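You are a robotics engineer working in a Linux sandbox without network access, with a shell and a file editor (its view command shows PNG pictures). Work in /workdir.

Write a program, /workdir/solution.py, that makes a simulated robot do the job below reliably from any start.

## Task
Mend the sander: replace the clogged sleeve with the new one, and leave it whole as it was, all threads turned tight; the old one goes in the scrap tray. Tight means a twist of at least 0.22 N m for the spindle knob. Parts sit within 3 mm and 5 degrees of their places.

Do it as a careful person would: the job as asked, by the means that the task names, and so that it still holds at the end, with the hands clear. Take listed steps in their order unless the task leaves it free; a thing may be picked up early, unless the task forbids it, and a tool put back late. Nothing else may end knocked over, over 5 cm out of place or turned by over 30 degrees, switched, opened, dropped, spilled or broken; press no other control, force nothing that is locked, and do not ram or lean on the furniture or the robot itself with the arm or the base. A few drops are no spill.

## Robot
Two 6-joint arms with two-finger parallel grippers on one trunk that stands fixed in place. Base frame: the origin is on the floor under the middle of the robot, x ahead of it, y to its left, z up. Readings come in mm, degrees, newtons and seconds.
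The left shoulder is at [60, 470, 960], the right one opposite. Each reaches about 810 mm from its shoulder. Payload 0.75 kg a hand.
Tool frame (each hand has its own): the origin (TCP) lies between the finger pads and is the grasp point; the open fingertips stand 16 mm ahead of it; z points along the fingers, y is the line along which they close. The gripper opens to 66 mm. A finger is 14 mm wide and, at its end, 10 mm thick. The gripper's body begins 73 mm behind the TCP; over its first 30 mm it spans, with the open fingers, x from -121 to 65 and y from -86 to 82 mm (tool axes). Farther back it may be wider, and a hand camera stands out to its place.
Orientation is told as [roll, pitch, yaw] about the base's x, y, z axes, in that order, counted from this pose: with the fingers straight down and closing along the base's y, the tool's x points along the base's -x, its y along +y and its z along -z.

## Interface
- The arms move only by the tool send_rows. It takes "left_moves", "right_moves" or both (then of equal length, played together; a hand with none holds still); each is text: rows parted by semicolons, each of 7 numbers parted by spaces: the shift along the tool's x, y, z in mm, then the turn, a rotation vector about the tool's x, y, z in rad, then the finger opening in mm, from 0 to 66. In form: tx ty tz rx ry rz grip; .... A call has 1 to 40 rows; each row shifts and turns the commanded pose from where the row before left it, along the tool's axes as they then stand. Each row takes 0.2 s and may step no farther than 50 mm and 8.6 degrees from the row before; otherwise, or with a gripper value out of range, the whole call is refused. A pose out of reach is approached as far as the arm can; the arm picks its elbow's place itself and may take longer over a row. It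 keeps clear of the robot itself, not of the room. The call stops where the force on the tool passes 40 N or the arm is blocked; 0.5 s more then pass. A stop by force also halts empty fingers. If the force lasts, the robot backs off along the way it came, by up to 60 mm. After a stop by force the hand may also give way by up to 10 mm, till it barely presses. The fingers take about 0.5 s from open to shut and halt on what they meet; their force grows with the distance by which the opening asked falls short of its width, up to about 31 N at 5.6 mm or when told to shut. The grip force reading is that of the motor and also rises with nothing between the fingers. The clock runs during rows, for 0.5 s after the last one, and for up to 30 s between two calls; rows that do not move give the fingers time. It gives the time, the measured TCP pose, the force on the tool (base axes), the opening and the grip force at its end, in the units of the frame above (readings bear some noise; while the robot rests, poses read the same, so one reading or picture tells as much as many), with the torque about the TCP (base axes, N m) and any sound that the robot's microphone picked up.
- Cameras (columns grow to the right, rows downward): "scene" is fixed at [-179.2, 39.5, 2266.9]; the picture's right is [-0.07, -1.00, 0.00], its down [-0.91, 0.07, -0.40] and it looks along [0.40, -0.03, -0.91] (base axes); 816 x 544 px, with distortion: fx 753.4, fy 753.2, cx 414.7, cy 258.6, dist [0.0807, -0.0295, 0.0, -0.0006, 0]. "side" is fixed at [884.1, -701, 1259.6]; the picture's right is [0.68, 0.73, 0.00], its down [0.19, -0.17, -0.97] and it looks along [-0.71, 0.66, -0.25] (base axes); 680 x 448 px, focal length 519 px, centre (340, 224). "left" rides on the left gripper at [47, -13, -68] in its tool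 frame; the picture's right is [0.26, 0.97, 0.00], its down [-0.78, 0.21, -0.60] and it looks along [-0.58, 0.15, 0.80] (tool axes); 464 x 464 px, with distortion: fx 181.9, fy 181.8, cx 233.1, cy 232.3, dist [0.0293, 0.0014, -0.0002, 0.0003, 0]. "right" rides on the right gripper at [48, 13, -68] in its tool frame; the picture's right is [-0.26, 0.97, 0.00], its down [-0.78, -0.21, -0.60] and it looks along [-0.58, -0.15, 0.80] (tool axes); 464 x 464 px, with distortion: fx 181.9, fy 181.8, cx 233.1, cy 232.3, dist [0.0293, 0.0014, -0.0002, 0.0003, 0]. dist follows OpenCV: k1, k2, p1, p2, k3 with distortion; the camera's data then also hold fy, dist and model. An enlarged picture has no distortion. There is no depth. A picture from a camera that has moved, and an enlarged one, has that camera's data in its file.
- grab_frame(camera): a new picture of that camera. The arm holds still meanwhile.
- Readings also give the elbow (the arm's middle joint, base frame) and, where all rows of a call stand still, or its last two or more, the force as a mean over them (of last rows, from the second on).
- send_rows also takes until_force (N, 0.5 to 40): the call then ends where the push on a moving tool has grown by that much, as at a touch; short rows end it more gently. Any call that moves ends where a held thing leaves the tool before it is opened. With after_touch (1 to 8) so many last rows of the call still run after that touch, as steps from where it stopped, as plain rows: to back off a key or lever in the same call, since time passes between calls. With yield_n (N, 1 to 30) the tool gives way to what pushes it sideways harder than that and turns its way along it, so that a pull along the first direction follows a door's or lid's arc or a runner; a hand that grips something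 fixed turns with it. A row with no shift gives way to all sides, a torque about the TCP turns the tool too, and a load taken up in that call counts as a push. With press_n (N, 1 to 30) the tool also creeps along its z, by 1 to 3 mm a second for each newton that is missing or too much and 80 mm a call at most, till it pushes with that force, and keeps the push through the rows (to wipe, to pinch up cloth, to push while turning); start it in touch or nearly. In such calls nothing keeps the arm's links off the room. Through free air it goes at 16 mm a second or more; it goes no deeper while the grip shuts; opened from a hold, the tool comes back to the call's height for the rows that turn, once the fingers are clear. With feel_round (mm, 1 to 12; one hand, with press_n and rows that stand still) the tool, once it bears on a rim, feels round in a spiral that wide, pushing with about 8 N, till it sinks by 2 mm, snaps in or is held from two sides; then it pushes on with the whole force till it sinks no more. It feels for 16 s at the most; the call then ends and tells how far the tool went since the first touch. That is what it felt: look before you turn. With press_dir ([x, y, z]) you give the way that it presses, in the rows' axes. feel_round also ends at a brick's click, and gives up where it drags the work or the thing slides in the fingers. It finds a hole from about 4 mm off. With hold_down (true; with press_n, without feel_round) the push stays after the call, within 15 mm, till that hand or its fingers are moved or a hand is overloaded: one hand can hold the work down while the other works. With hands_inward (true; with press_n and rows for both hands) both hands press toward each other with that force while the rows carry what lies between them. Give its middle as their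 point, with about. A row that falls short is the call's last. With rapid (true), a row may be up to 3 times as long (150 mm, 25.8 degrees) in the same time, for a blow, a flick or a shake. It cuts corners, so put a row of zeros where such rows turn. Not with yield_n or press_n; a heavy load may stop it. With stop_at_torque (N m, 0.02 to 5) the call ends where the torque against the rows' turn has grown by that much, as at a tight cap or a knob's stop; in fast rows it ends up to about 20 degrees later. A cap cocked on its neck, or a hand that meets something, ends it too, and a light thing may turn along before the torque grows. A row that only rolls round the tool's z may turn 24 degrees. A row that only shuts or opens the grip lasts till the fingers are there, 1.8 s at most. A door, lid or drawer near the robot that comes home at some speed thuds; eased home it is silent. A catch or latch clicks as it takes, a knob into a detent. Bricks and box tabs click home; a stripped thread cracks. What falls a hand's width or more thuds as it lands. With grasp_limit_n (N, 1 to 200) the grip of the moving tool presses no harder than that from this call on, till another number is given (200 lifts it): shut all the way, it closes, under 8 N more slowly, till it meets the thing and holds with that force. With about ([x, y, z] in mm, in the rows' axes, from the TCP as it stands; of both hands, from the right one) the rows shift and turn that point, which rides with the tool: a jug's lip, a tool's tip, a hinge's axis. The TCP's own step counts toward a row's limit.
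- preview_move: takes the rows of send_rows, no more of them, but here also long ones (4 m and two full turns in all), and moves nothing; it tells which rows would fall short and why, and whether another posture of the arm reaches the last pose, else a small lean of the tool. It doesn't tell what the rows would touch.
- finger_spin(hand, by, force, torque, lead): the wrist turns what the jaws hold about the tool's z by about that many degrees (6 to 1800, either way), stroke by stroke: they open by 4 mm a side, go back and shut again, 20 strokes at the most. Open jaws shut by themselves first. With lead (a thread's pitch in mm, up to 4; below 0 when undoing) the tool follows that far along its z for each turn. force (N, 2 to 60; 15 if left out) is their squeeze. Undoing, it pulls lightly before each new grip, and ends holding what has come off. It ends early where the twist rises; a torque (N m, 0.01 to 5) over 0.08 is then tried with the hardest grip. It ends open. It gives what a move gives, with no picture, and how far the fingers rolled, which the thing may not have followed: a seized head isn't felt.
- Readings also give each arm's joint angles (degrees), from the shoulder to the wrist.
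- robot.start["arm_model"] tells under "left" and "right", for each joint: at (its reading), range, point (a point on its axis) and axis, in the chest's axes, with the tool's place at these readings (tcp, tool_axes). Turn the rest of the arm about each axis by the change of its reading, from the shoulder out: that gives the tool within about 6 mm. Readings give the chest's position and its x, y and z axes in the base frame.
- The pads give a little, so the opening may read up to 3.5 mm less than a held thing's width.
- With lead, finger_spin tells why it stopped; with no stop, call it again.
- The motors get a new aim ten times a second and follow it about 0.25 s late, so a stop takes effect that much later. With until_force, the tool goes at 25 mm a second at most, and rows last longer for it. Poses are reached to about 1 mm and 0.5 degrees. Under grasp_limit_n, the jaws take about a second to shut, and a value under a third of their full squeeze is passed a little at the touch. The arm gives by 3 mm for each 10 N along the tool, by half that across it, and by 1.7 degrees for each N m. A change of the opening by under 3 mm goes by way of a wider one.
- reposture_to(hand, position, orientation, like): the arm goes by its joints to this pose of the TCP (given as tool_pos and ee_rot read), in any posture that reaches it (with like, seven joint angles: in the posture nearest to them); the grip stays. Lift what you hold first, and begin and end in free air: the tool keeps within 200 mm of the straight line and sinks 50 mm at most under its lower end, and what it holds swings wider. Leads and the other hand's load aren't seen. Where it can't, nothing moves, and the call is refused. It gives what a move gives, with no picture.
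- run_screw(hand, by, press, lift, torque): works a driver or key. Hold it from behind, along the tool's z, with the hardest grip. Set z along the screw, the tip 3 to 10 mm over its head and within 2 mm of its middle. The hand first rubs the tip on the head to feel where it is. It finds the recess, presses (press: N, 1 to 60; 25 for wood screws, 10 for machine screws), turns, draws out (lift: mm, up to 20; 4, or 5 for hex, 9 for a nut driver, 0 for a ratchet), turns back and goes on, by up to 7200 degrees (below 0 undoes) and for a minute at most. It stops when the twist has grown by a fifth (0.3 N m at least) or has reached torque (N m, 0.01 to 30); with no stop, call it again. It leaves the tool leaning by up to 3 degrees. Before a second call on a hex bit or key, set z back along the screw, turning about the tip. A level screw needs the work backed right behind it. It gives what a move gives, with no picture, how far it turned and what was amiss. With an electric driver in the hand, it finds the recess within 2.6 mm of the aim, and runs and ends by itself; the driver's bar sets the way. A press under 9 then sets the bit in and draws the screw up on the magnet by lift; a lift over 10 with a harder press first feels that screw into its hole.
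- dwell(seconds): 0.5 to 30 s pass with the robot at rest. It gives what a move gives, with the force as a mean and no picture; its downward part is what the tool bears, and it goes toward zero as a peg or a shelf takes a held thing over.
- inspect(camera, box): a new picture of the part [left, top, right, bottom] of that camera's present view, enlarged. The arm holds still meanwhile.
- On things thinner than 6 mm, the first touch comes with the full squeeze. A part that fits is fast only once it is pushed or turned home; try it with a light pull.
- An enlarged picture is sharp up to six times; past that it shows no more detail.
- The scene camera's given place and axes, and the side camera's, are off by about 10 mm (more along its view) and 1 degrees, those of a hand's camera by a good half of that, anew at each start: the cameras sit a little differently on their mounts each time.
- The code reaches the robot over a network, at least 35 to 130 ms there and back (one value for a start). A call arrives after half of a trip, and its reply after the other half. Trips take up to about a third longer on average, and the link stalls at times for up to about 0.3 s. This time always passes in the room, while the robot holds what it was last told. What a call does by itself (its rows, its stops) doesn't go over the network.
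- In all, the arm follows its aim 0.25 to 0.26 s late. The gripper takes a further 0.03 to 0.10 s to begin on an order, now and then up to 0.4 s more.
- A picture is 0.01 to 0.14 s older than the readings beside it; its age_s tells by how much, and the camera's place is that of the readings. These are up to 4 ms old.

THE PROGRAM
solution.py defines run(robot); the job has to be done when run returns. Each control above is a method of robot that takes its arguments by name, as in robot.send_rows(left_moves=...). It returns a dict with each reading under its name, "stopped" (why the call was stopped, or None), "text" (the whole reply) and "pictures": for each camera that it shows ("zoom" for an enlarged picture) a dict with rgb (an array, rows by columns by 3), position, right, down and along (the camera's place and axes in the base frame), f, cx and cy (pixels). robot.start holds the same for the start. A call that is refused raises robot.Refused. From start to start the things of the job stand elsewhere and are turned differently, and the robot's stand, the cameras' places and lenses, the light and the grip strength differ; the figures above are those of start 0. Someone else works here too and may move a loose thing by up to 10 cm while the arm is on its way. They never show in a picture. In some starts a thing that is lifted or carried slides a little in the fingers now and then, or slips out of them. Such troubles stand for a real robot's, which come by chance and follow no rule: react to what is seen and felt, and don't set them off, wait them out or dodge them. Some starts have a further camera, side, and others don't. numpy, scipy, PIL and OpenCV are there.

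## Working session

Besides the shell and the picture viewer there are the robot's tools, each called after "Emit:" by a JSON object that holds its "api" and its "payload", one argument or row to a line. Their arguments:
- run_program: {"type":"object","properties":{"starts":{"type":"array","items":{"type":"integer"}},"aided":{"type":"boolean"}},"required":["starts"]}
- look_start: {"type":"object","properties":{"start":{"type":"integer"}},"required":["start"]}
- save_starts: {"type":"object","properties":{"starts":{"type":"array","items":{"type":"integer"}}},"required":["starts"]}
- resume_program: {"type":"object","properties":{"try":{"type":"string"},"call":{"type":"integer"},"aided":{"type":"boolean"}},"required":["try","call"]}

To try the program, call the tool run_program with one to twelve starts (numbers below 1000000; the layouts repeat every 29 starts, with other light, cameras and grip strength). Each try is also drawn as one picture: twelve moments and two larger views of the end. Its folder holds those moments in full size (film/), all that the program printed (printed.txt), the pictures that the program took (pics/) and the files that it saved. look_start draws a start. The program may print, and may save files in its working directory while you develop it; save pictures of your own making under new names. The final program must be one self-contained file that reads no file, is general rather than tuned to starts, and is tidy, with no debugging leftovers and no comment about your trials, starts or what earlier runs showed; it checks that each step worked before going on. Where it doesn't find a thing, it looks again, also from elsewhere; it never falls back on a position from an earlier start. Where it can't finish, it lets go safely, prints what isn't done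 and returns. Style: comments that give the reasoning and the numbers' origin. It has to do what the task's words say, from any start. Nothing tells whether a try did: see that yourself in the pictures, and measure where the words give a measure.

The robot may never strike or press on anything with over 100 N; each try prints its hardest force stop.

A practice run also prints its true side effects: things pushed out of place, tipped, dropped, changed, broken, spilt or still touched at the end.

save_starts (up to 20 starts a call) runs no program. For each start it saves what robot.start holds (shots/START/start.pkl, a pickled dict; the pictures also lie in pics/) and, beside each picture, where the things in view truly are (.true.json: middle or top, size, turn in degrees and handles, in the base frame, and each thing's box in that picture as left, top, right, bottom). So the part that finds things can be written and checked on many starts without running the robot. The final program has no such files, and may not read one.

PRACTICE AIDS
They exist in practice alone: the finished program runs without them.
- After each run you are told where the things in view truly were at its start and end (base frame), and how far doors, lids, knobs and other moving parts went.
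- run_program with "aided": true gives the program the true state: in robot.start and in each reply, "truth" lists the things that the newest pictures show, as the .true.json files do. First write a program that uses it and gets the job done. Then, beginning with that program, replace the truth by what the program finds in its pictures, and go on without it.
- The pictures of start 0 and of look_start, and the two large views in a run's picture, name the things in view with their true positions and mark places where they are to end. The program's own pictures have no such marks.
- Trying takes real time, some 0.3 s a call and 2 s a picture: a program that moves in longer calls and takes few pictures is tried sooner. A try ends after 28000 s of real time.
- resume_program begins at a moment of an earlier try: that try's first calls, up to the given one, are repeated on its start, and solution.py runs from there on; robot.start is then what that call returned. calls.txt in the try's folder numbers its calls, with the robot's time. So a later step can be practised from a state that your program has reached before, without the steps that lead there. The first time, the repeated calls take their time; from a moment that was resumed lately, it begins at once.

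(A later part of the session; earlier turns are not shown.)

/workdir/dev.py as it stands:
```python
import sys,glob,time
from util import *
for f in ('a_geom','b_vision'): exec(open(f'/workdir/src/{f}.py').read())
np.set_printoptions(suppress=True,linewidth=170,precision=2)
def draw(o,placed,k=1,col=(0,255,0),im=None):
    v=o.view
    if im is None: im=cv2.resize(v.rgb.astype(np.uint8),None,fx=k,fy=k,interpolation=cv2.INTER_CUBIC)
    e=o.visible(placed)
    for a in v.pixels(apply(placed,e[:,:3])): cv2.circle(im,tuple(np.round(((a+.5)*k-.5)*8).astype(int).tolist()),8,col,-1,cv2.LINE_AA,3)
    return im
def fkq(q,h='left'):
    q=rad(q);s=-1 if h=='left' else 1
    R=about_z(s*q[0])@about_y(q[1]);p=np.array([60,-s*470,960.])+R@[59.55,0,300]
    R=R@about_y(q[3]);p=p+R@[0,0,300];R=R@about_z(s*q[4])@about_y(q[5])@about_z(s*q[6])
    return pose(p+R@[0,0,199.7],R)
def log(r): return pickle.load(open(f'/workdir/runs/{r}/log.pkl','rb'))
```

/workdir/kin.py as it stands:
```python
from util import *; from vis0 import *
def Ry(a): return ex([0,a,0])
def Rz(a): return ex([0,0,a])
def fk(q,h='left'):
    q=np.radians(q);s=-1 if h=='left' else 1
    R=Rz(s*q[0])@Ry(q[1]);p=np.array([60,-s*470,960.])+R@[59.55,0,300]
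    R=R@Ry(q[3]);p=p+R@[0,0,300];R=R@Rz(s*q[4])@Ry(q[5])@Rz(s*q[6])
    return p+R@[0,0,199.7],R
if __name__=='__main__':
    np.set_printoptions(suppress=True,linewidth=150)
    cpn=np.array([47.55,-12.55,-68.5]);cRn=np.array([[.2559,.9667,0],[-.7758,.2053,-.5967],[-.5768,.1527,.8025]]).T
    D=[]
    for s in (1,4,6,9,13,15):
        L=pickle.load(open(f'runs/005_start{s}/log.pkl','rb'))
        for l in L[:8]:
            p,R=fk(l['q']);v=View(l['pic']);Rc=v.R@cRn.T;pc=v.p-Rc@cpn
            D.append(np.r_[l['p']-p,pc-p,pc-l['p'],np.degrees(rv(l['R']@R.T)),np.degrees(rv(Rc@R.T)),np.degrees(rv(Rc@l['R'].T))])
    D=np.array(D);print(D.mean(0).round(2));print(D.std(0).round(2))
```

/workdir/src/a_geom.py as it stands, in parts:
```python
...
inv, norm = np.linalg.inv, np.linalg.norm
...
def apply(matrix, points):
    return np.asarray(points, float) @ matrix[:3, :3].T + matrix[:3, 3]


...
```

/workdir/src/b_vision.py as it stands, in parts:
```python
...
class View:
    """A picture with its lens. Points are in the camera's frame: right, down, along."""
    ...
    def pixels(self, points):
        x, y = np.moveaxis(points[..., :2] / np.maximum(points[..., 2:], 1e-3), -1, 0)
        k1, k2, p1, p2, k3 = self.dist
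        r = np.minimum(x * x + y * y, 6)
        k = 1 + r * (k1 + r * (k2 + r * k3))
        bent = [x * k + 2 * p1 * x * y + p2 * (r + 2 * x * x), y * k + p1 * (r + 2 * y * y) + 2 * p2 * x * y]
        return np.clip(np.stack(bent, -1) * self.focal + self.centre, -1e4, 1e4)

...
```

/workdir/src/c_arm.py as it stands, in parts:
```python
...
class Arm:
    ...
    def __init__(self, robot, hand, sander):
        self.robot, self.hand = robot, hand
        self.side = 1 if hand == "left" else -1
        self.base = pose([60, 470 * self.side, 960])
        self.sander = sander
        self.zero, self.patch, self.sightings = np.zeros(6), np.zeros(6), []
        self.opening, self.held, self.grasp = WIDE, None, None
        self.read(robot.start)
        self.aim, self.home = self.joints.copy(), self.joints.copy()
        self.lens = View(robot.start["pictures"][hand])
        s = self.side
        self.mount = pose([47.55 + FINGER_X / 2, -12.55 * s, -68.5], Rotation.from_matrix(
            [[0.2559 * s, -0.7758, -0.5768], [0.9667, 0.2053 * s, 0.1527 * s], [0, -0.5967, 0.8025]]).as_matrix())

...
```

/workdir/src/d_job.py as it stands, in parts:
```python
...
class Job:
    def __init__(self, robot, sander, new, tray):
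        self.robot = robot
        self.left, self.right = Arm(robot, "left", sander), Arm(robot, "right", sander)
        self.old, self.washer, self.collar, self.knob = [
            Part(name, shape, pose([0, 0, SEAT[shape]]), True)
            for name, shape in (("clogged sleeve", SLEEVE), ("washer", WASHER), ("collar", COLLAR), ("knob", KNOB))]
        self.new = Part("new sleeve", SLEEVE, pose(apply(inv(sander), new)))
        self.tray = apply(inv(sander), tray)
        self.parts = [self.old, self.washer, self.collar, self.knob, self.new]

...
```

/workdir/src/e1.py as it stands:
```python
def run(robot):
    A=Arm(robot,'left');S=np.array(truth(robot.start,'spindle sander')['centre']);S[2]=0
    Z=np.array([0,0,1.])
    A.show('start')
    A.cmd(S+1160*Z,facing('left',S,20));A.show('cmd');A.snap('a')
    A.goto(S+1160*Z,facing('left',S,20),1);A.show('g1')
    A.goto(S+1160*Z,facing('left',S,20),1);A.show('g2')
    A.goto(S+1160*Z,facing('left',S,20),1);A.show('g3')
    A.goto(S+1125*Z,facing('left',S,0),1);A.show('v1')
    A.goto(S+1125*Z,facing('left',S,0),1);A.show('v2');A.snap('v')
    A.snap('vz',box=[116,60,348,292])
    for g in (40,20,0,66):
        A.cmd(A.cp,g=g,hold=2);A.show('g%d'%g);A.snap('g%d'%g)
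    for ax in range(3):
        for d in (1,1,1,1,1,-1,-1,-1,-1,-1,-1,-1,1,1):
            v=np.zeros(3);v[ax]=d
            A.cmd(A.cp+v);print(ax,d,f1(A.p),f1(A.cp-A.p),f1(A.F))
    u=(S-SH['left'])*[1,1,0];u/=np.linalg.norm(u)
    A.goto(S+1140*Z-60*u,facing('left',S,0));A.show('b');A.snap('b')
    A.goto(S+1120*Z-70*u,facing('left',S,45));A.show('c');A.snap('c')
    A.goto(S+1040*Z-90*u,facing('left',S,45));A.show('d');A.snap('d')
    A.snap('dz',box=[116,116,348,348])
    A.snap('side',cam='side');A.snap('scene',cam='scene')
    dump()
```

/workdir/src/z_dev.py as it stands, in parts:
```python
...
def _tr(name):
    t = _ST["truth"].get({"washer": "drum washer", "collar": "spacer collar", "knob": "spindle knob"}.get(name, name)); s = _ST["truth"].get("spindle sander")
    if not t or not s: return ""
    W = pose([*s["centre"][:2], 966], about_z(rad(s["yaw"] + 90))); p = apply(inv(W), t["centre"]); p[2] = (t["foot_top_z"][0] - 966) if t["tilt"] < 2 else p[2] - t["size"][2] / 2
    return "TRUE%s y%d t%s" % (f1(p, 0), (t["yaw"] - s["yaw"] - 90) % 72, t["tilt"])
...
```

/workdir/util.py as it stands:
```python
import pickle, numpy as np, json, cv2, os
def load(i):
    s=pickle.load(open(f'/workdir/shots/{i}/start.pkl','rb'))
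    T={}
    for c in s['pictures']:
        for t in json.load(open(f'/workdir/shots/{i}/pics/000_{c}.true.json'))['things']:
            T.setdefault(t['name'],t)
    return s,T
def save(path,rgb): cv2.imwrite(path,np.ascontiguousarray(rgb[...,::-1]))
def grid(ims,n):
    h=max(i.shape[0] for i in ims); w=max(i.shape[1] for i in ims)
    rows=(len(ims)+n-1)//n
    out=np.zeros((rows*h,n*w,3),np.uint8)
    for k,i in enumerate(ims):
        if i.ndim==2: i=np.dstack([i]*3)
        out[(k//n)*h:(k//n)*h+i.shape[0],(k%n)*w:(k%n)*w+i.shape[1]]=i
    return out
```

```bash
cd /workdir && cut -c1-170 runs/018_start0/trace.txt | grep -v "sight True" | tail -n +10 | head -150
```

```text
269.4 #243    settle True n=2 [0.6,2.2,0.4] tip[-0.6,0.1,52.2] gap 66.0/0 F[1,0,1] tw-0.04 q[-48,-0,98,0,57,-2]
275.3 #248    settle True n=5 [1.0,0.9,0.2] tip[0.8,-0.7,45.1] gap 66.0/0 F[1,-1,0] tw0.03 q[-48,0,99,0,56,-2]
276.9 #249    grip tip[0.5,-0.8,45.8] gap 53.5/8 F[-0,0,-0] tw0.07 q[-48,0,99,0,56,-2]
285.2 #256    rise n=7 tip[1.3,-1.9,173.1] gap 53.5/8 F[-2,2,-3] tw0.03 q[-48,2,72,0,81,-2]
285.2 #258    check_grasp True 0.77/126 d[-0.9,-0.8,-0.8][0.7,-1.7,0.0] clogged sleeve [-0.5,-0.5,127.2] y0 l2.6 TRUE[0,0,127] y54 t0
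285.2 #258  PUT_DOWN left
285.2 #258    settle True n=0 [0.0,0.8,0.0] tip[-1.6,-0.2,173.8] gap 53.5/8 F[-2,2,-3] tw0.03 q[-48,2,72,0,81,-2]
287.2 #259    settle True n=1 [1.7,0.2,0.5] tip[-64.1,-66.1,174.5] gap 53.5/8 F[-2,3,-3] tw-0.00 q[-61,5,67,3,85,-11]
289.7 #261    settle True n=2 [1.9,3.7,0.7] tip[-62.2,-63.1,58.9] gap 53.5/8 F[1,-1,-2] tw0.02 q[-61,3,92,2,63,-12]
289.7 #263    check_grasp True 0.95/160 d[1.2,0.8,0.2][-0.8,1.3,0.0] clogged sleeve [-61.5,-63.4,12.3] y68 l2.9 TRUE[-59,-64,13] y50 t3
293.6 #266    settle True n=3 [1.2,2.5,0.6] tip[-65.1,-64.9,55.9] gap 53.5/9 F[0,-0,0] tw-0.04 q[-63,0,96,5,58,-14]
294.4 #267      s [-65.2,-64.4,4.7] [-1,3,-1]
296.0 #268      s [-61.7,-63.0,3.0] [0,-0,1]
297.7 #269      s [-65.3,-66.1,1.0] [1,-0,0]
298.5 #270      s [-64.4,-66.8,-0.1] [-2,0,9]
299.4 #271    sink n=5 at[-64.6,-66.4,-0.3] tip[-64.5,-66.8,46.2] gap 53.6/8 F[-0,-2,4] tw-0.01 q[-62,1,97,5,57,-14]
300.4 #272    grip tip[-65.1,-65.8,44.8] gap 65.9/0 F[0,-1,-0] tw-0.01 q[-63,1,98,5,57,-14]
305.0 #276    rise n=4 tip[-66.8,-66.5,93.5] gap 65.9/0 F[0,-1,-2] tw0.02 q[-63,1,89,5,66,-13]
305.0 #278    spot True 0.99/177 d[-0.8,-0.4,-0.6][0.3,-0.3,0.0] clogged sleeve [-65.0,-66.2,-0.8] y68 l0.4 TRUE[-64,-66,0] y50 t0
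305.0 #278  CHECKPOINT bs zero [-0.0,0.3,-0.2,-0.8,3.0,2.4] [0.0,0.0,0.0,0.0,0.0,0.0]
305.0 #278  PICK clogged sleeve left
305.0 #278    settle True n=0 [1.5,4.0,0.2] tip[-66.7,-66.7,93.2] gap 65.9/0 F[0,-1,-2] tw0.02 q[-63,1,89,5,66,-13]
306.4 #279    grip tip[-66.5,-67.0,93.8] gap 65.9/0 F[0,-1,-2] tw0.05 q[-63,1,89,5,66,-13]
306.4 #281    spot True 0.98/175 d[-0.4,-0.5,-0.1][0.3,-0.3,0.0] clogged sleeve [-65.0,-66.2,-0.9] y68 l0.4 TRUE[-64,-66,0] y50 t0
308.6 #283    settle True n=2 [0.8,0.1,0.3] tip[-64.7,-65.6,79.1] gap 65.9/0 F[1,-3,2] tw-0.05 q[-63,0,92,5,63,-14]
308.6 #285    spot True 0.98/175 d[-0.3,-0.5,-0.1][0.5,-0.3,0.0] clogged sleeve [-64.8,-66.1,-1.0] y68 l0.6 TRUE[-64,-66,0] y50 t0
313.3 #288    settle True n=3 [1.2,1.6,0.6] tip[-64.4,-65.3,50.6] gap 65.9/0 F[0,1,1] tw-0.02 q[-62,1,97,5,57,-14]
314.3 #289    settle True n=1 [1.2,0.4,0.4] tip[-64.3,-65.5,44.6] gap 65.9/0 F[0,2,1] tw0.01 q[-62,1,97,5,57,-14]
315.9 #290    grip tip[-64.6,-66.3,44.0] gap 53.5/8 F[1,-1,4] tw-0.02 q[-62,2,97,5,57,-14]
318.9 #293    rise n=3 tip[-65.4,-67.7,60.1] gap 53.7/8 F[-0,0,-2] tw-0.00 q[-63,2,94,5,61,-13]
318.9 #295    check_grasp True 0.97/167 d[0.1,0.7,-0.8][-0.1,-0.2,-0.0] clogged sleeve [-65.0,-66.7,15.8] y67 l0.2 TRUE[-64,-67,16] y49 t0
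318.9 #295  THREAD_ON left
321.9 #297    settle True n=2 [0.7,1.4,0.2] tip[-64.6,-67.9,175.1] gap 53.7/8 F[-1,2,-2] tw0.05 q[-63,4,69,4,83,-12]
323.3 #298    settle True n=1 [3.0,4.8,0.9] tip[1.7,-2.8,168.9] gap 53.7/8 F[-1,1,-1] tw0.02 q[-49,3,71,1,82,-3]
324.1 #299    settle True n=1 [1.8,1.1,0.2] tip[0.9,-2.0,172.6] gap 53.7/8 F[2,-3,2] tw-0.03 q[-49,3,71,1,82,-2]
324.1 #301    check_grasp True 0.94/162 d[0.0,0.0,-0.1][-0.0,0.0,0.0] clogged sleeve [-1.6,0.1,126.8] y71 l0.6 TRUE[-1,-0,127] y53 t0
325.7 #302    settle True n=1 [1.5,0.1,0.3] tip[-1.7,-0.5,133.9] gap 53.7/8 F[2,-3,2] tw-0.03 q[-49,1,80,1,75,-2]
325.7 #304    check_grasp True 0.91/156 d[-0.0,-0.0,0.0][-0.0,-0.0,-0.0] clogged sleeve [0.2,-0.9,87.8] y71 l0.4 TRUE[0,-1,87] y53 t1
327.1 #305    settle True n=1 [0.5,0.7,0.3] tip[0.4,-0.0,127.5] gap 53.7/8 F[2,-2,0] tw0.02 q[-48,0,82,0,72,-2]
327.1 #307    check_grasp True 0.90/155 d[0.0,-0.0,-0.0][0.0,0.0,-0.0] clogged sleeve [1.4,0.8,81.6] y71 l0.4 TRUE[2,1,81] y53 t0
328.5 #308      s [1.6,1.3,79.4] [3,-2,1]
329.4 #309      s [-0.3,0.2,76.8] [2,-2,2]
330.2 #310      s [0.5,-0.6,74.1] [2,-3,2]
331.3 #311      s [0.5,-0.0,73.5] [3,-4,3]
332.2 #312      s [-0.5,1.4,73.0] [2,-0,1]
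333.0 #313      s [-0.9,1.7,72.8] [0,1,0]
333.9 #314      s [-0.6,1.8,72.1] [-1,2,1]
334.7 #315      s [0.6,1.1,67.7] [-1,3,-2]
334.7 #315    sink n=8 at[0.6,1.1,67.7] tip[1.0,0.4,113.5] gap 53.6/8 F[-1,3,-2] tw-0.02 q[-49,1,85,1,71,-3]
335.5 #316      s [2.0,-1.5,58.4] [3,0,4]
336.4 #317      s [1.0,-0.6,51.9] [4,-2,4]
337.2 #318      s [0.5,0.7,41.1] [4,-1,2]
338.1 #319      s [0.8,0.6,31.6] [5,-2,1]
339.0 #320      s [1.3,0.6,29.0] [6,-2,5]
340.0 #321      s [0.8,0.5,25.5] [4,-2,3]
340.8 #322      s [0.4,1.0,17.6] [5,-1,2]
341.7 #323      s [0.6,0.8,8.6] [4,-1,3]
342.5 #324      s [0.6,0.7,2.6] [6,-2,3]
343.4 #325      s [0.7,0.6,-0.8] [5,0,6]
344.2 #326    sink n=11 at[-0.4,1.6,-0.6] tip[-0.2,0.9,45.2] gap 53.1/9 F[7,-2,-3] tw-0.02 q[-49,1,98,1,57,-3]
344.2 #328    check_grasp True 0.94/144 d[0.6,0.1,0.4][-0.2,-0.5,-0.0] clogged sleeve [0.7,-0.2,-0.4] y0 l1.3 TRUE[0,0,0] y51 t0
345.8 #329    grip tip[-7.3,-1.7,43.4] gap 66.1/0 F[-1,2,-0] tw-0.03 q[-50,1,98,1,58,-3]
350.4 #333    rise n=4 tip[-8.1,-2.6,93.8] gap 66.1/0 F[1,0,-1] tw-0.01 q[-50,0,89,1,68,-3]
350.4 #335    spot False 0.49/84 d[1.9,-0.2,-3.3][0.6,0.1,0.0] clogged sleeve [0.0,0.0,0.0] y0 l0.0 TRUE[0,0,20] y48 t1
350.4 #335  CHECKPOINT bw zero [0.0,0.3,-0.2,-0.9,3.0,2.5] [0.0,0.0,0.0,0.0,0.0,0.0]
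350.4 #335  PICK washer left
352.0 #336    settle True n=1 [2.0,5.6,0.9] tip[-9.5,-3.5,133.6] gap 66.1/0 F[-1,1,-2] tw-0.02 q[-50,0,82,1,75,-2]
353.4 #337    settle True n=1 [3.4,3.4,0.2] tip[-61.2,58.4,131.4] gap 66.1/0 F[2,-2,2] tw-0.00 q[-47,-16,100,-1,71,3]
357.5 #340    settle True n=3 [0.6,0.1,0.2] tip[-61.6,61.3,31.0] gap 66.1/0 F[-1,1,0] tw0.01 q[-47,-15,118,-2,52,4]
358.3 #341    grip tip[-61.6,61.3,31.0] gap 66.1/0 F[-0,0,-1] tw-0.01 q[-47,-15,118,-2,52,4]
358.3 #343    spot True 0.96/108 d[0.1,-2.2,0.5][-0.0,0.0,-0.0] washer [-62.8,60.1,0.6] y69 l0.0 TRUE[-61,60,0] y53 t0
361.4 #345    settle True n=2 [0.8,1.1,0.1] tip[-62.4,60.8,12.5] gap 66.1/0 F[0,-0,-0] tw0.04 q[-46,-14,121,-2,48,6]
361.4 #347    spot True 0.99/111 d[0.7,0.8,-0.8][0.1,-0.2,-0.0] washer [-61.7,60.2,-0.3] y69 l0.2 TRUE[-61,60,0] y53 t0
363.5 #348    settle True n=1 [1.5,2.4,0.3] tip[-63.1,60.5,9.1] gap 66.1/0 F[0,-0,1] tw-0.01 q[-47,-14,121,-2,48,5]
365.1 #349    settle True n=1 [0.5,0.2,0.3] tip[-61.9,59.7,2.9] gap 66.1/0 F[0,-1,1] tw0.05 q[-47,-14,122,-2,47,5]
366.6 #350    grip tip[-60.9,59.0,2.9] gap 53.3/30 F[-1,2,7] tw-0.06 q[-47,-14,122,-2,46,5]
369.8 #353    rise n=3 tip[-61.8,58.8,20.2] gap 53.3/31 F[0,-1,-3] tw0.01 q[-47,-15,120,-2,50,5]
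369.8 #355    check_grasp True 0.97/96 d[1.0,0.1,-0.2][0.2,-0.0,-0.0] washer [-61.4,59.1,15.0] y68 l1.0 TRUE[-62,59,17] y53 t0
369.8 #355  THREAD_ON left
372.0 #356    settle True n=1 [2.6,4.8,0.8] tip[-60.1,56.4,136.2] gap 53.3/31 F[-1,0,-2] tw0.04 q[-47,-16,99,-2,72,4]
373.5 #357    settle True n=1 [1.9,2.0,0.6] tip[0.6,1.6,133.4] gap 53.3/31 F[-0,2,-2] tw-0.03 q[-48,0,82,1,73,-3]
373.5 #357    settle True n=0 [1.9,2.0,0.6] tip[0.6,1.6,133.4] gap 53.3/31 F[-0,2,-2] tw-0.03 q[-48,0,82,1,73,-3]
373.5 #359    check_grasp True 0.94/93 d[0.0,-0.0,-0.0][-0.0,0.1,-0.0] washer [0.7,2.2,132.9] y1 l0.6 TRUE[2,2,132] y57 t1
379.8 #366    settle True n=7 [0.5,2.1,0.4] tip[-0.2,-0.1,131.5] gap 53.3/32 F[-0,0,-3] tw-0.05 q[-49,-1,84,0,71,-3]
379.8 #368    check_grasp True 0.94/93 d[-0.0,0.0,-0.0][-0.0,0.0,-0.0] washer [-1.5,0.3,127.6] y1 l0.5 TRUE[-1,1,127] y57 t1
386.1 #373    settle True n=5 [0.4,0.9,0.5] tip[0.4,0.0,121.6] gap 53.3/31 F[-2,2,-2] tw0.02 q[-49,0,84,1,70,-2]
386.1 #375    check_grasp True 0.94/93 d[0.0,-0.0,0.0][0.0,-0.0,0.0] washer [0.4,0.2,118.0] y1 l0.5 TRUE[1,0,117] y57 t0
387.6 #376      s [2.0,-1.7,116.2] [2,-1,1]
388.4 #377      s [1.0,-1.8,114.8] [4,-4,6]
389.2 #378    sink n=3 at[0.8,-1.6,114.2] tip[1.0,-2.0,117.6] gap 53.3/31 F[3,-3,4] tw0.03 q[-49,-0,86,1,68,-3]
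389.2 #380    check_grasp True 0.94/93 d[-0.0,0.0,0.0][-0.0,0.0,-0.0] washer [1.3,-1.4,114.4] y1 l0.6 TRUE[2,-1,114] y57 t1
391.6 #382    rise n=2 tip[0.4,-0.7,132.4] gap 53.3/31 F[-2,1,-2] tw0.01 q[-49,-0,83,1,71,-2]
391.6 #384    check_grasp True 0.94/93 d[0.0,0.0,-0.0][-0.0,-0.0,0.0] washer [-0.1,-0.2,129.3] y1 l0.6 TRUE[1,0,128] y57 t1
393.9 #386    settle True n=2 [1.1,1.7,0.5] tip[1.2,-0.8,131.1] gap 53.3/32 F[-1,2,-1] tw0.00 q[-49,-0,83,1,71,-2]
393.9 #388    check_grasp True 0.95/94 d[-0.0,-0.0,-0.0][0.0,0.0,-0.0] washer [0.4,-1.1,126.6] y0 l0.2 TRUE[1,-1,126] y56 t0
396.9 #391    settle True n=3 [0.2,1.7,0.5] tip[0.1,-0.5,120.7] gap 53.3/31 F[1,-1,-0] tw0.01 q[-49,-0,85,1,70,-2]
396.9 #393    check_grasp True 0.94/93 d[-0.0,-0.0,0.0][-0.0,0.0,0.0] washer [0.3,0.4,117.7] y1 l0.4 TRUE[1,0,117] y57 t0
398.3 #394      s [0.5,0.7,112.1] [2,-3,1]
399.2 #395      s [0.4,0.8,108.8] [2,-2,1]
399.2 #395    sink n=2 at[0.4,0.8,108.8] tip[0.7,0.4,112.3] gap 53.3/31 F[2,-2,1] tw0.02 q[-49,-0,86,1,69,-2]
400.0 #396      s [0.4,0.7,104.7] [2,-3,1]
400.9 #397      s [-0.8,-0.3,101.4] [2,-2,0]
401.8 #398      s [-0.7,-0.9,97.4] [1,-2,0]
402.6 #399      s [-0.4,-0.9,95.6] [2,-2,1]
403.4 #400      s [0.1,0.7,92.7] [2,-2,0]
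404.3 #401      s [0.1,0.7,88.6] [0,-2,2]
405.1 #402      s [0.5,0.6,86.6] [1,-1,2]
406.7 #403      s [-0.8,-0.3,83.3] [-0,0,-1]
407.6 #404      s [-0.4,0.4,79.1] [1,-2,0]
408.4 #405      s [-0.0,-0.4,77.7] [1,-1,6]
409.2 #406      s [0.6,-0.2,77.8] [0,-1,4]
410.1 #407      s [0.0,-0.3,77.7] [1,-2,5]
410.9 #408      s [-0.7,0.5,77.3] [2,-2,8]
411.7 #409      s [-0.6,0.5,77.3] [1,-1,8]
412.5 #410      s [-0.6,0.6,77.3] [-2,-0,9]
414.2 #411    sink n=16 at[-0.5,0.7,77.0] tip[-0.2,0.3,80.5] gap 53.3/30 F[-2,1,4] tw-0.03 q[-49,-0,92,1,63,-2]
414.2 #413    check_grasp True 0.92/79 d[-0.1,-0.0,0.1][0.2,-0.4,-0.0] washer [-0.4,0.7,77.5] y0 l0.5 TRUE[-0,1,77] y57 t1
416.5 #414    grip tip[1.1,0.8,77.8] gap 66.0/0 F[-0,1,-1] tw0.04 q[-48,0,92,0,63,-2]
419.6 #417    rise n=3 tip[2.0,0.9,103.9] gap 66.0/0 F[-1,3,-1] tw0.04 q[-48,0,87,1,68,-2]
419.6 #419    spot True 0.94/93 d[-0.8,0.3,0.1][-0.0,-0.2,0.0] washer [-0.4,0.7,77.1] y0 l0.2 TRUE[-0,1,77] y57 t0
419.6 #419  CHECKPOINT bc zero [0.0,-0.2,0.1,-0.9,3.1,2.5] [0.0,0.0,0.0,0.0,0.0,0.0]
419.6 #419  PICK collar left
421.2 #420    settle True n=1 [0.5,2.1,0.3] tip[1.6,0.4,130.1] gap 66.0/0 F[-1,2,-1] tw0.02 q[-48,1,82,1,73,-2]
422.4 #421    settle True n=1 [2.2,3.7,0.4] tip[-70.1,-3.3,124.3] gap 66.0/0 F[1,-3,2] tw-0.03 q[-57,-9,94,3,71,-7]
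425.4 #423    settle True n=2 [1.2,0.7,0.5] tip[-69.2,-0.8,34.4] gap 66.0/0 F[1,0,2] tw0.03 q[-56,-9,111,3,52,-8]
426.5 #424    grip tip[-69.5,-0.5,33.7] gap 39.8/0 F[0,-0,2] tw0.07 q[-56,-9,111,3,52,-8]
426.5 #426    spot True 1.00/79 d[-0.8,0.0,0.6][0.3,-0.2,-0.0] collar [-70.8,-0.6,-0.3] y5 l0.3 TRUE[-71,-1,0] y48 t0
427.8 #427    settle True n=1 [0.6,0.9,0.4] tip[-70.2,-0.7,18.6] gap 39.8/0 F[-0,1,1] tw0.02 q[-56,-8,113,3,50,-8]
427.8 #429    spot True 1.00/79 d[0.2,-0.6,0.3][0.3,-0.2,-0.0] collar [-71.0,-1.1,-0.0] y5 l0.3 TRUE[-71,-1,0] y48 t0
431.7 #433    settle True n=4 [0.5,2.4,0.5] tip[-71.3,-1.4,5.1] gap 39.8/0 F[-0,0,-1] tw0.02 q[-56,-7,115,2,48,-7]
434.2 #436    settle True n=3 [0.9,0.7,0.5] tip[-70.7,-1.9,2.8] gap 39.8/0 F[1,-1,0] tw0.00 q[-56,-7,115,2,46,-7]
435.3 #437    grip tip[-70.8,-1.3,2.1] gap 20.7/31 F[2,-2,-0] tw0.01 q[-56,-7,115,3,46,-7]
438.2 #440    rise n=3 tip[-71.3,-0.7,21.8] gap 20.7/30 F[0,-1,-2] tw0.02 q[-56,-8,113,2,51,-6]
438.2 #442    check_grasp True 1.00/62 d[-0.7,-0.0,-0.9][0.4,0.1,0.0] collar [-71.5,0.4,19.2] y5 l0.6 TRUE[-71,0,19] y48 t0
438.2 #442  THREAD_ON left
440.3 #443    settle True n=1 [0.4,2.0,0.4] tip[-70.5,-0.6,133.1] gap 20.7/31 F[0,-0,-2] tw0.02 q[-56,-10,93,2,72,-6]
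443.2 #445    settle True n=2 [1.1,2.9,0.1] tip[0.7,-1.9,133.9] gap 20.7/31 F[-1,2,-2] tw-0.01 q[-48,0,82,0,73,-2]
443.2 #445    settle True n=0 [1.1,2.9,0.1] tip[0.7,-1.9,133.9] gap 20.7/31 F[-1,2,-2] tw-0.01 q[-48,0,82,0,73,-2]
443.2 #447    check_grasp True 0.98/61 d[-0.0,-0.0,0.0][0.0,0.1,-0.0] collar [0.4,-1.0,130.9] y9 l0.5 TRUE[1,0,130] y52 t0
446.2 #450    settle True n=3 [0.5,0.8,0.3] tip[0.6,-0.2,128.3] gap 20.7/31 F[2,-2,1] tw0.01 q[-48,-1,84,0,70,-2]
446.2 #452    check_grasp True 0.98/61 d[0.0,0.0,-0.0][0.0,-0.0,0.0] collar [-0.1,0.2,126.2] y9 l0.6 TRUE[-0,1,126] y52 t1
452.4 #457    settle True n=5 [0.4,0.8,0.1] tip[1.1,-0.9,122.8] gap 20.7/31 F[-2,2,-2] tw-0.00 q[-48,-0,85,0,70,-2]
452.4 #459    check_grasp True 1.00/62 d[0.0,0.0,-0.0][-0.0,-0.0,-0.0] collar [0.2,-0.1,119.3] y9 l0.1 TRUE[1,1,119] y52 t0
453.7 #460      s [0.6,-0.5,119.2] [-1,2,-0]
454.5 #461      s [1.6,-1.3,117.0] [0,-1,1]
455.5 #462      s [0.6,-1.0,110.2] [2,-3,0]
456.4 #463      s [-0.3,-0.7,103.8] [2,-2,1]
456.4 #463    sink n=4 at[-0.3,-0.7,103.8] tip[0.5,-1.5,106.8] gap 20.7/31 F[2,-2,1] tw-0.02 q[-49,-0,88,0,68,-3]
457.3 #464      s [-0.8,-0.2,100.2] [2,-4,0]
458.1 #465      s [-0.4,-0.5,98.4] [3,-4,2]
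```

```bash
cd /workdir && cut -c1-170 runs/018_start0/trace.txt | grep -v "sight True" | tail -n 32; grep -n "" runs/018_start0/calls.txt | tail -4 | cut -c1-300
```

```text
443.2 #445    settle True n=0 [1.1,2.9,0.1] tip[0.7,-1.9,133.9] gap 20.7/31 F[-1,2,-2] tw-0.01 q[-48,0,82,0,73,-2]
443.2 #447    check_grasp True 0.98/61 d[-0.0,-0.0,0.0][0.0,0.1,-0.0] collar [0.4,-1.0,130.9] y9 l0.5 TRUE[1,0,130] y52 t0
446.2 #450    settle True n=3 [0.5,0.8,0.3] tip[0.6,-0.2,128.3] gap 20.7/31 F[2,-2,1] tw0.01 q[-48,-1,84,0,70,-2]
446.2 #452    check_grasp True 0.98/61 d[0.0,0.0,-0.0][0.0,-0.0,0.0] collar [-0.1,0.2,126.2] y9 l0.6 TRUE[-0,1,126] y52 t1
452.4 #457    settle True n=5 [0.4,0.8,0.1] tip[1.1,-0.9,122.8] gap 20.7/31 F[-2,2,-2] tw-0.00 q[-48,-0,85,0,70,-2]
452.4 #459    check_grasp True 1.00/62 d[0.0,0.0,-0.0][-0.0,-0.0,-0.0] collar [0.2,-0.1,119.3] y9 l0.1 TRUE[1,1,119] y52 t0
453.7 #460      s [0.6,-0.5,119.2] [-1,2,-0]
454.5 #461      s [1.6,-1.3,117.0] [0,-1,1]
455.5 #462      s [0.6,-1.0,110.2] [2,-3,0]
456.4 #463      s [-0.3,-0.7,103.8] [2,-2,1]
456.4 #463    sink n=4 at[-0.3,-0.7,103.8] tip[0.5,-1.5,106.8] gap 20.7/31 F[2,-2,1] tw-0.02 q[-49,-0,88,0,68,-3]
457.3 #464      s [-0.8,-0.2,100.2] [2,-4,0]
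458.1 #465      s [-0.4,-0.5,98.4] [3,-4,2]
458.9 #466      s [-0.8,-0.5,96.2] [2,-3,1]
459.8 #467      s [-0.3,-0.5,93.7] [1,-3,1]
460.6 #468      s [-0.4,-0.1,92.5] [1,-2,2]
461.4 #469      s [-0.4,-0.1,91.4] [2,-4,3]
462.3 #470      s [-0.4,-0.0,86.6] [0,-2,4]
463.1 #471      s [0.9,-0.1,85.9] [-1,1,10]
464.0 #472    sink n=9 at[-0.6,0.3,86.4] tip[0.2,-0.4,89.4] gap 20.7/31 F[2,-4,-4] tw-0.00 q[-48,-0,91,-0,64,-2]
464.0 #474    check_grasp True 0.96/46 d[0.1,0.0,-0.0][0.0,0.3,0.0] collar [-0.4,0.1,86.6] y9 l0.8 TRUE[-0,1,86] y52 t1
465.5 #475    grip tip[2.3,2.1,90.0] gap 37.9/0 F[0,-1,-1] tw0.03 q[-48,-0,91,0,65,-2]
468.6 #478    rise n=3 tip[3.0,2.4,122.1] gap 37.9/0 F[-2,3,-2] tw-0.04 q[-48,-0,85,0,70,-2]
468.6 #480    spot True 0.94/62 d[-0.1,-0.2,0.4][0.1,0.3,-0.0] collar [-0.3,-0.0,86.4] y9 l0.3 TRUE[-0,1,86] y52 t0
468.6 #480  CHECKPOINT bk zero [0.0,-0.1,0.1,-0.8,3.1,2.4] [0.0,0.0,0.0,0.0,0.0,0.0]
468.6 #480  PICK knob left
470.0 #481    settle True n=1 [0.3,1.7,0.1] tip[2.5,2.7,126.3] gap 37.9/0 F[-1,1,-2] tw-0.01 q[-48,-0,84,0,71,-2]
472.0 #483    settle True n=2 [1.3,1.3,0.4] tip[14.5,72.3,126.7] gap 37.9/0 F[3,-3,1] tw-0.01 q[-37,-6,90,-4,71,11]
475.8 #485    settle True n=2 [2.3,2.1,0.2] tip[12.4,71.8,37.0] gap 37.9/0 F[-1,1,-0] tw-0.03 q[-37,-6,107,-5,53,13]
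476.9 #486    grip tip[12.4,71.7,35.3] gap 57.6/0 F[-2,1,-1] tw0.01 q[-37,-5,107,-5,54,13]
476.9 #488    spot True 0.99/103 d[0.3,0.8,2.6][-0.2,-0.1,12.7] knob [15.4,71.3,-0.2] y60 l0.2 TRUE[14,72,0] y62 t0
481.6 #491    STOP stopped in row 1 (left hand): the force on the tool passed its limit at 43 N (the readings are from after the stop); the commanded pose is now the mea
488:488 477.2 s inspect
489:489 479.3 s send_rows
490:490 480.3 s send_rows
491:491 481.6 s send_rows
```

View /workdir/runs/018_start0/film.png

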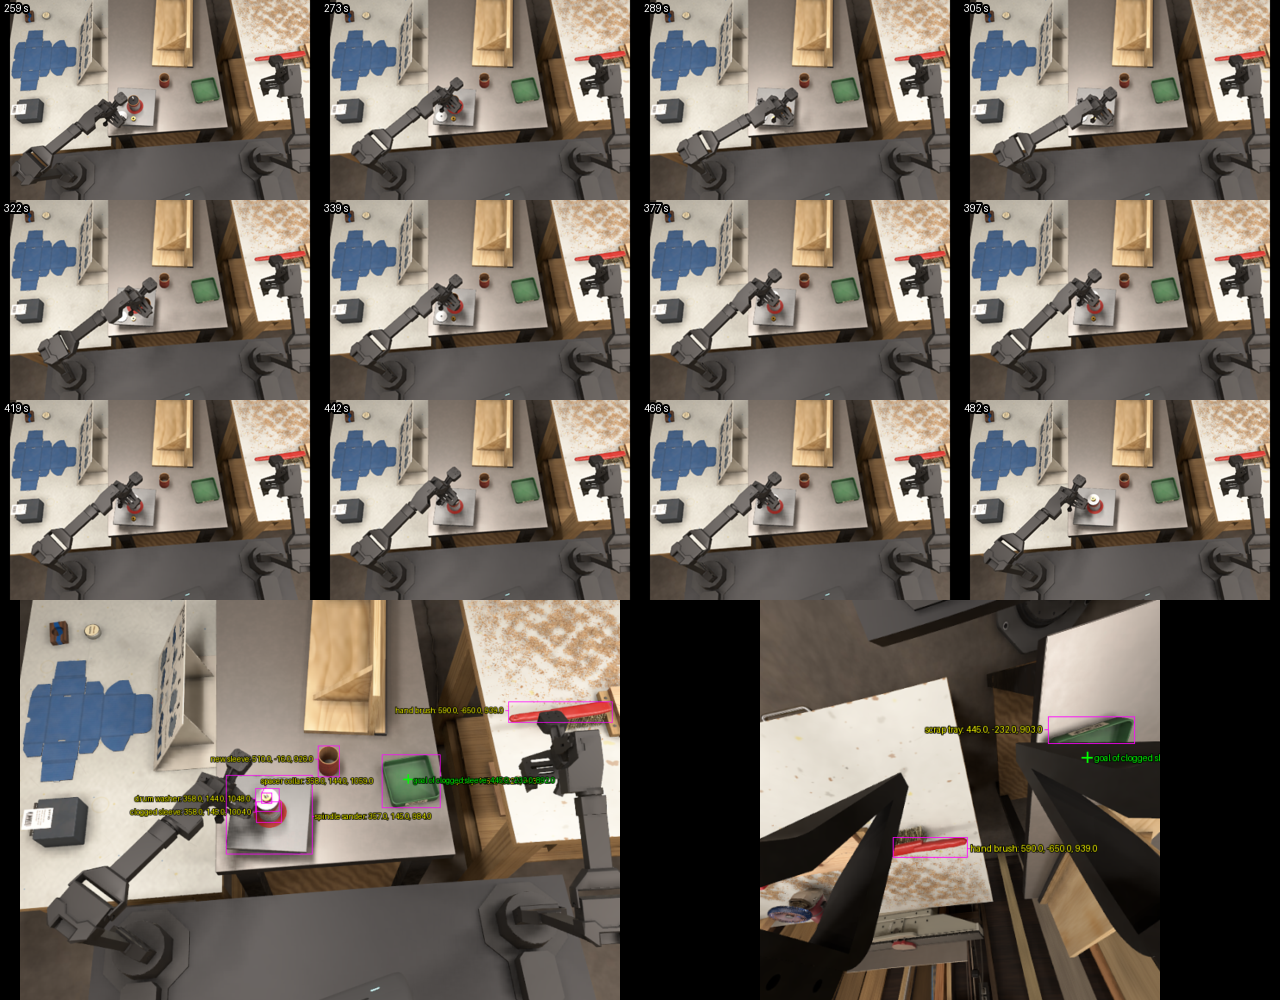

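```bash
cd /workdir && python - <<'EOF'
from dev import *
s,T=load(0)
print([j['range'] for j in s['arm_model']['left']['joints']] if 'joints' in s['arm_model']['left'] else s['arm_model']['left'])
print([j['range'] for j in s['arm_model']['right']['joints']] if 'joints' in s['arm_model']['right'] else '')
ims=[]
for i in range(29):
    s,T=load(i)
    if abs(s['left_tool_pos'][1]-470)>20: print(i,np.round(s['left_tool_pos']),np.round(s['left_joint angles']),end=' | ')
    v=View(s['pictures']['scene']);c=v.pixels(apply(inv(v.told),[420,20,900])).astype(int)
    im=cv2.copyMakeBorder(s['pictures']['scene']['rgb'],300,300,300,300,0)[c[1]+300-105:c[1]+300+135,c[0]+300-200:c[0]+300+175].copy();cv2.putText(im,str(i),(3,15),0,.6,(255,255,0),2);ims.append(im)
save('v/f.png',grid(ims[:16],4))
EOF
```

```text
Traceback (most recent call last):
  File "<stdin>", line 3, in <module>
KeyError: 'arm_model'
```

View /workdir/v/f.png

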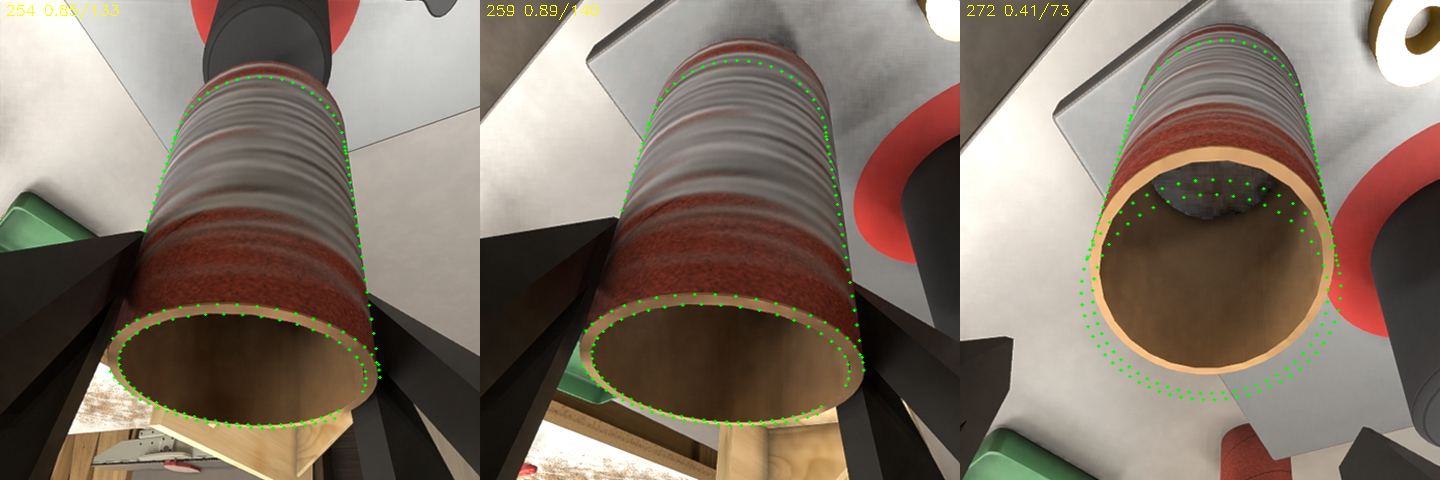

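```bash
cd /workdir && grep -n "range" kin.py src/exp_base.py src/e1.py | head -5; grep -rl "arm_model\|'range'" runs/00[1-3]*/printed.txt runs/00[1-3]*/*.pkl 2>/dev/null | head -3; python - <<'EOF'
from dev import *
ims=[]
for i in range(29):
    s,T=load(i)
    if abs(s['left_tool_pos'][1]-470)>20: print(i,np.round(s['left_tool_pos']),np.round(s['left_joint angles']),end=' | ')
    v=View(s['pictures']['scene']);c=v.pixels(apply(inv(v.told),[420,20,900])).astype(int)
    im=cv2.copyMakeBorder(s['pictures']['scene']['rgb'],300,300,300,300,0)[c[1]+300-105:c[1]+300+135,c[0]+300-200:c[0]+300+175].copy();cv2.putText(im,str(i),(3,15),0,.6,(255,255,0),2);ims.append(im)
save('v/f.png',grid(ims[:16],4))
EOF
```

```text
src/exp_base.py:27:        for k in range(n):
src/exp_base.py:33:        for i in range(0,len(rows),40):
src/exp_base.py:40:        for i in range(it):
src/e1.py:14:    for ax in range(3):
runs/003_start0/printed.txt
4 [ 285.  211. 1214.] [ 49.   6.   0.  51.   0. 124.  49.] | 5 [ 282.  214. 1215.] [ 49.   6.   0.  51.   0. 124.  49.] | 6 [ 285.  212. 1214.] [ 49.   7.   0.  50.   0. 124.  49.] | 9 [ 294.  196. 1213.] [ 49.  11.   0.  44.   0. 126.  49.] | 11 [ 286.  211. 1215.] [ 49.   7.   0.  50.   0. 124.  49.] | 13 [ 291.  202. 1214.] [ 49.   9.   0.  47.   0. 125.  49.] | 17 [ 291.  204. 1214.] [ 49.   9.   0.  47.   0. 125.  49.] | 19 [ 292.  202. 1213.] [ 49.  10.   0.  46.   0. 125.  49.] | 21 [ 300.  191. 1215.] [ 49.  11.   0.  44.   0. 123.  49.] | 25 [ 271.  228. 1214.] [ 49.   2.   0.  57.   0. 122.  49.] | 27 [ 272.  227. 1214.] [ 49.   2.   0.  57.   0. 122.  49.] | 
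```

View /workdir/v/f.png

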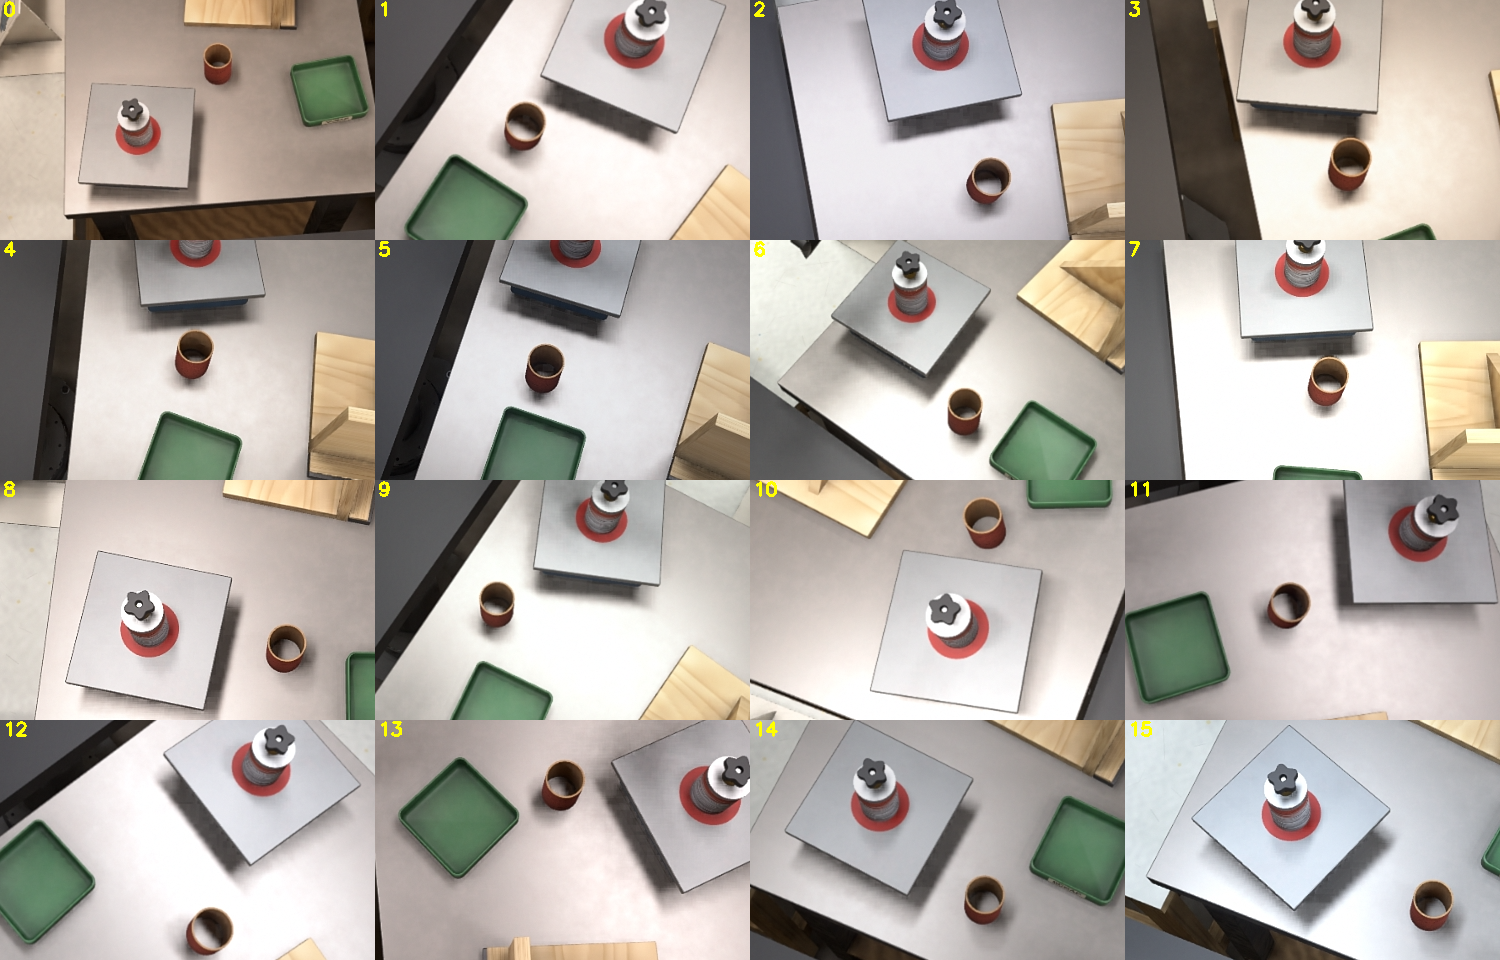

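```bash
cd /workdir && grep -o "'range': \[[^]]*\]" runs/003_start0/printed.txt | tr '\n' ' '; python - <<'EOF'
from dev import *
ims=[]
for i in (4,6,9,13,17,21):
    s,T=load(i)
    p=s['pictures']['scene']['rgb'].copy();p=cv2.resize(p,(500,333),interpolation=cv2.INTER_AREA);cv2.putText(p,str(i),(3,15),0,.6,(255,255,0),2);ims.append(p)
save('v/f.png',grid(ims,3))
names={}
for i in range(29):
    s,T=load(i)
    for n,t in T.items():
        if n not in ('spindle sander','new sleeve','drum washer','spacer collar','spindle knob','clogged sleeve','tray','scrap tray'): names.setdefault(n,[]).append((i,t['centre'],t['foot_top_z'][1]))
for n,v in names.items(): print(n,len(v),v[:3])
EOF
```

```text
hand brush 28 [(0, [590.0, -650.0, 939.0], 978.0), (1, [590.0, -650.0, 939.0], 978.0), (2, [540.0, -700.0, 939.0], 978.0)]
```

View /workdir/v/f.png

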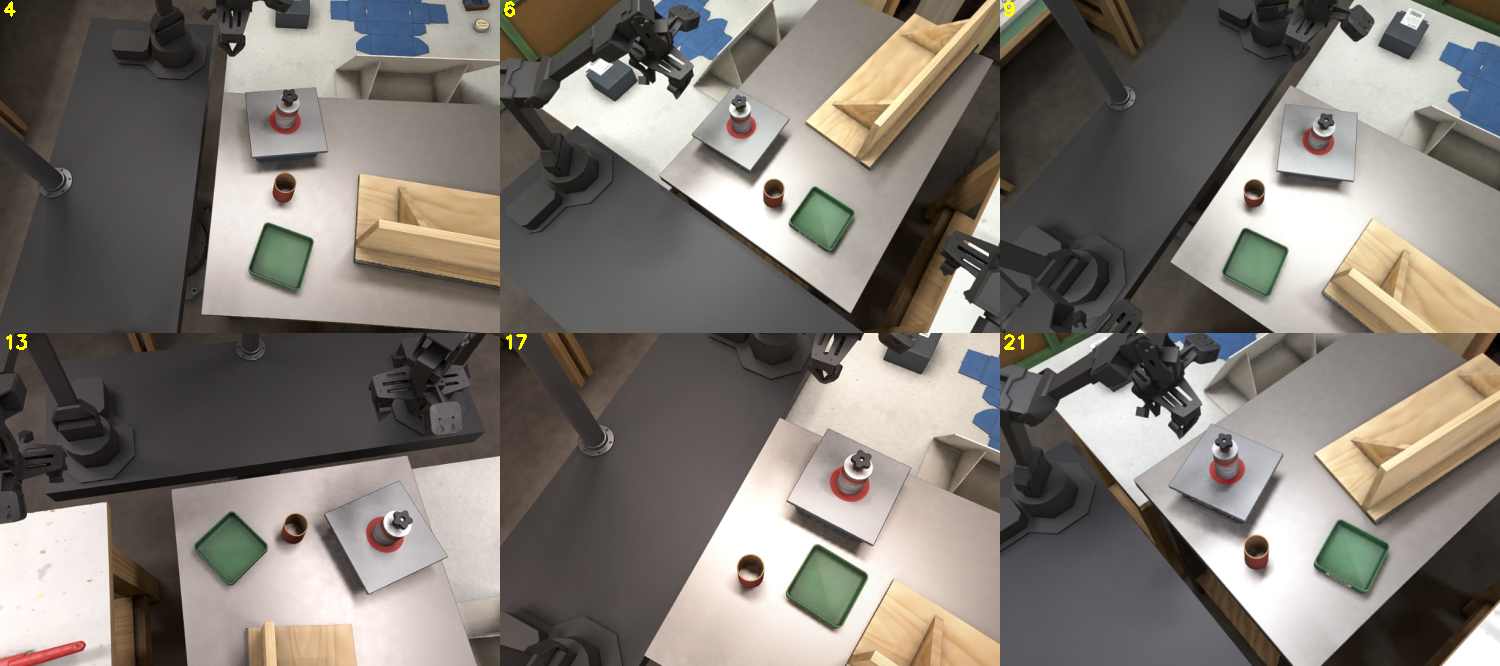

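```bash
cd /workdir && grep -o "range[^]]*\]" runs/003_start0/printed.txt | head -16 | tr '\n' ' '; python - <<'EOF'
from dev import *
print({i:load(i)[1].get('hand brush',{}).get('centre',[0,0])[:2] for i in range(29)})
print({i:np.round(np.array(load(i)[1]['spindle sander']['centre'][:2])-load(i)[1].get('hand brush',{}).get('centre',[0,0])[:2]+[590,-650]).tolist() for i in range(29)})
ims=[]
for i in (0,6):
    s,T=load(i);p=s['pictures']['scene']['rgb'][:400,100:800] ;ims.append(p)
save('v/f.png',grid(ims,2))
EOF
```

```text
range": [[-175.0, 175.0] range": [[-175.0, 175.0] {0: [590.0, -650.0], 1: [590.0, -650.0], 2: [540.0, -700.0], 3: [0, 0], 4: [590.0, -650.0], 5: [590.0, -600.0], 6: [540.0, -700.0], 7: [540.0, -700.0], 8: [540.0, -700.0], 9: [590.0, -650.0], 10: [540.0, -700.0], 11: [590.0, -650.0], 12: [590.0, -650.0], 13: [590.0, -600.0], 14: [590.0, -650.0], 15: [590.0, -700.0], 16: [590.0, -650.0], 17: [540.0, -700.0], 18: [540.0, -700.0], 19: [590.0, -650.0], 20: [540.0, -700.0], 21: [590.0, -600.0], 22: [540.0, -700.0], 23: [590.0, -650.0], 24: [540.0, -700.0], 25: [590.0, -650.0], 26: [540.0, -700.0], 27: [590.0, -650.0], 28: [590.0, -700.0]}
{0: [357.0, 145.0], 1: [424.0, 110.0], 2: [469.0, 154.0], 3: [1003.0, -530.0], 4: [417.0, 162.0], 5: [377.0, 123.0], 6: [469.0, 171.0], 7: [450.0, 160.0], 8: [381.0, 128.0], 9: [404.0, 136.0], 10: [427.0, 134.0], 11: [406.0, 157.0], 12: [409.0, 138.0], 13: [451.0, 152.0], 14: [405.0, 115.0], 15: [382.0, 118.0], 16: [407.0, 136.0], 17: [458.0, 173.0], 18: [383.0, 135.0], 19: [381.0, 137.0], 20: [414.0, 131.0], 21: [405.0, 125.0], 22: [448.0, 162.0], 23: [398.0, 134.0], 24: [408.0, 136.0], 25: [408.0, 155.0], 26: [421.0, 162.0], 27: [405.0, 165.0], 28: [377.0, 160.0]}
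```

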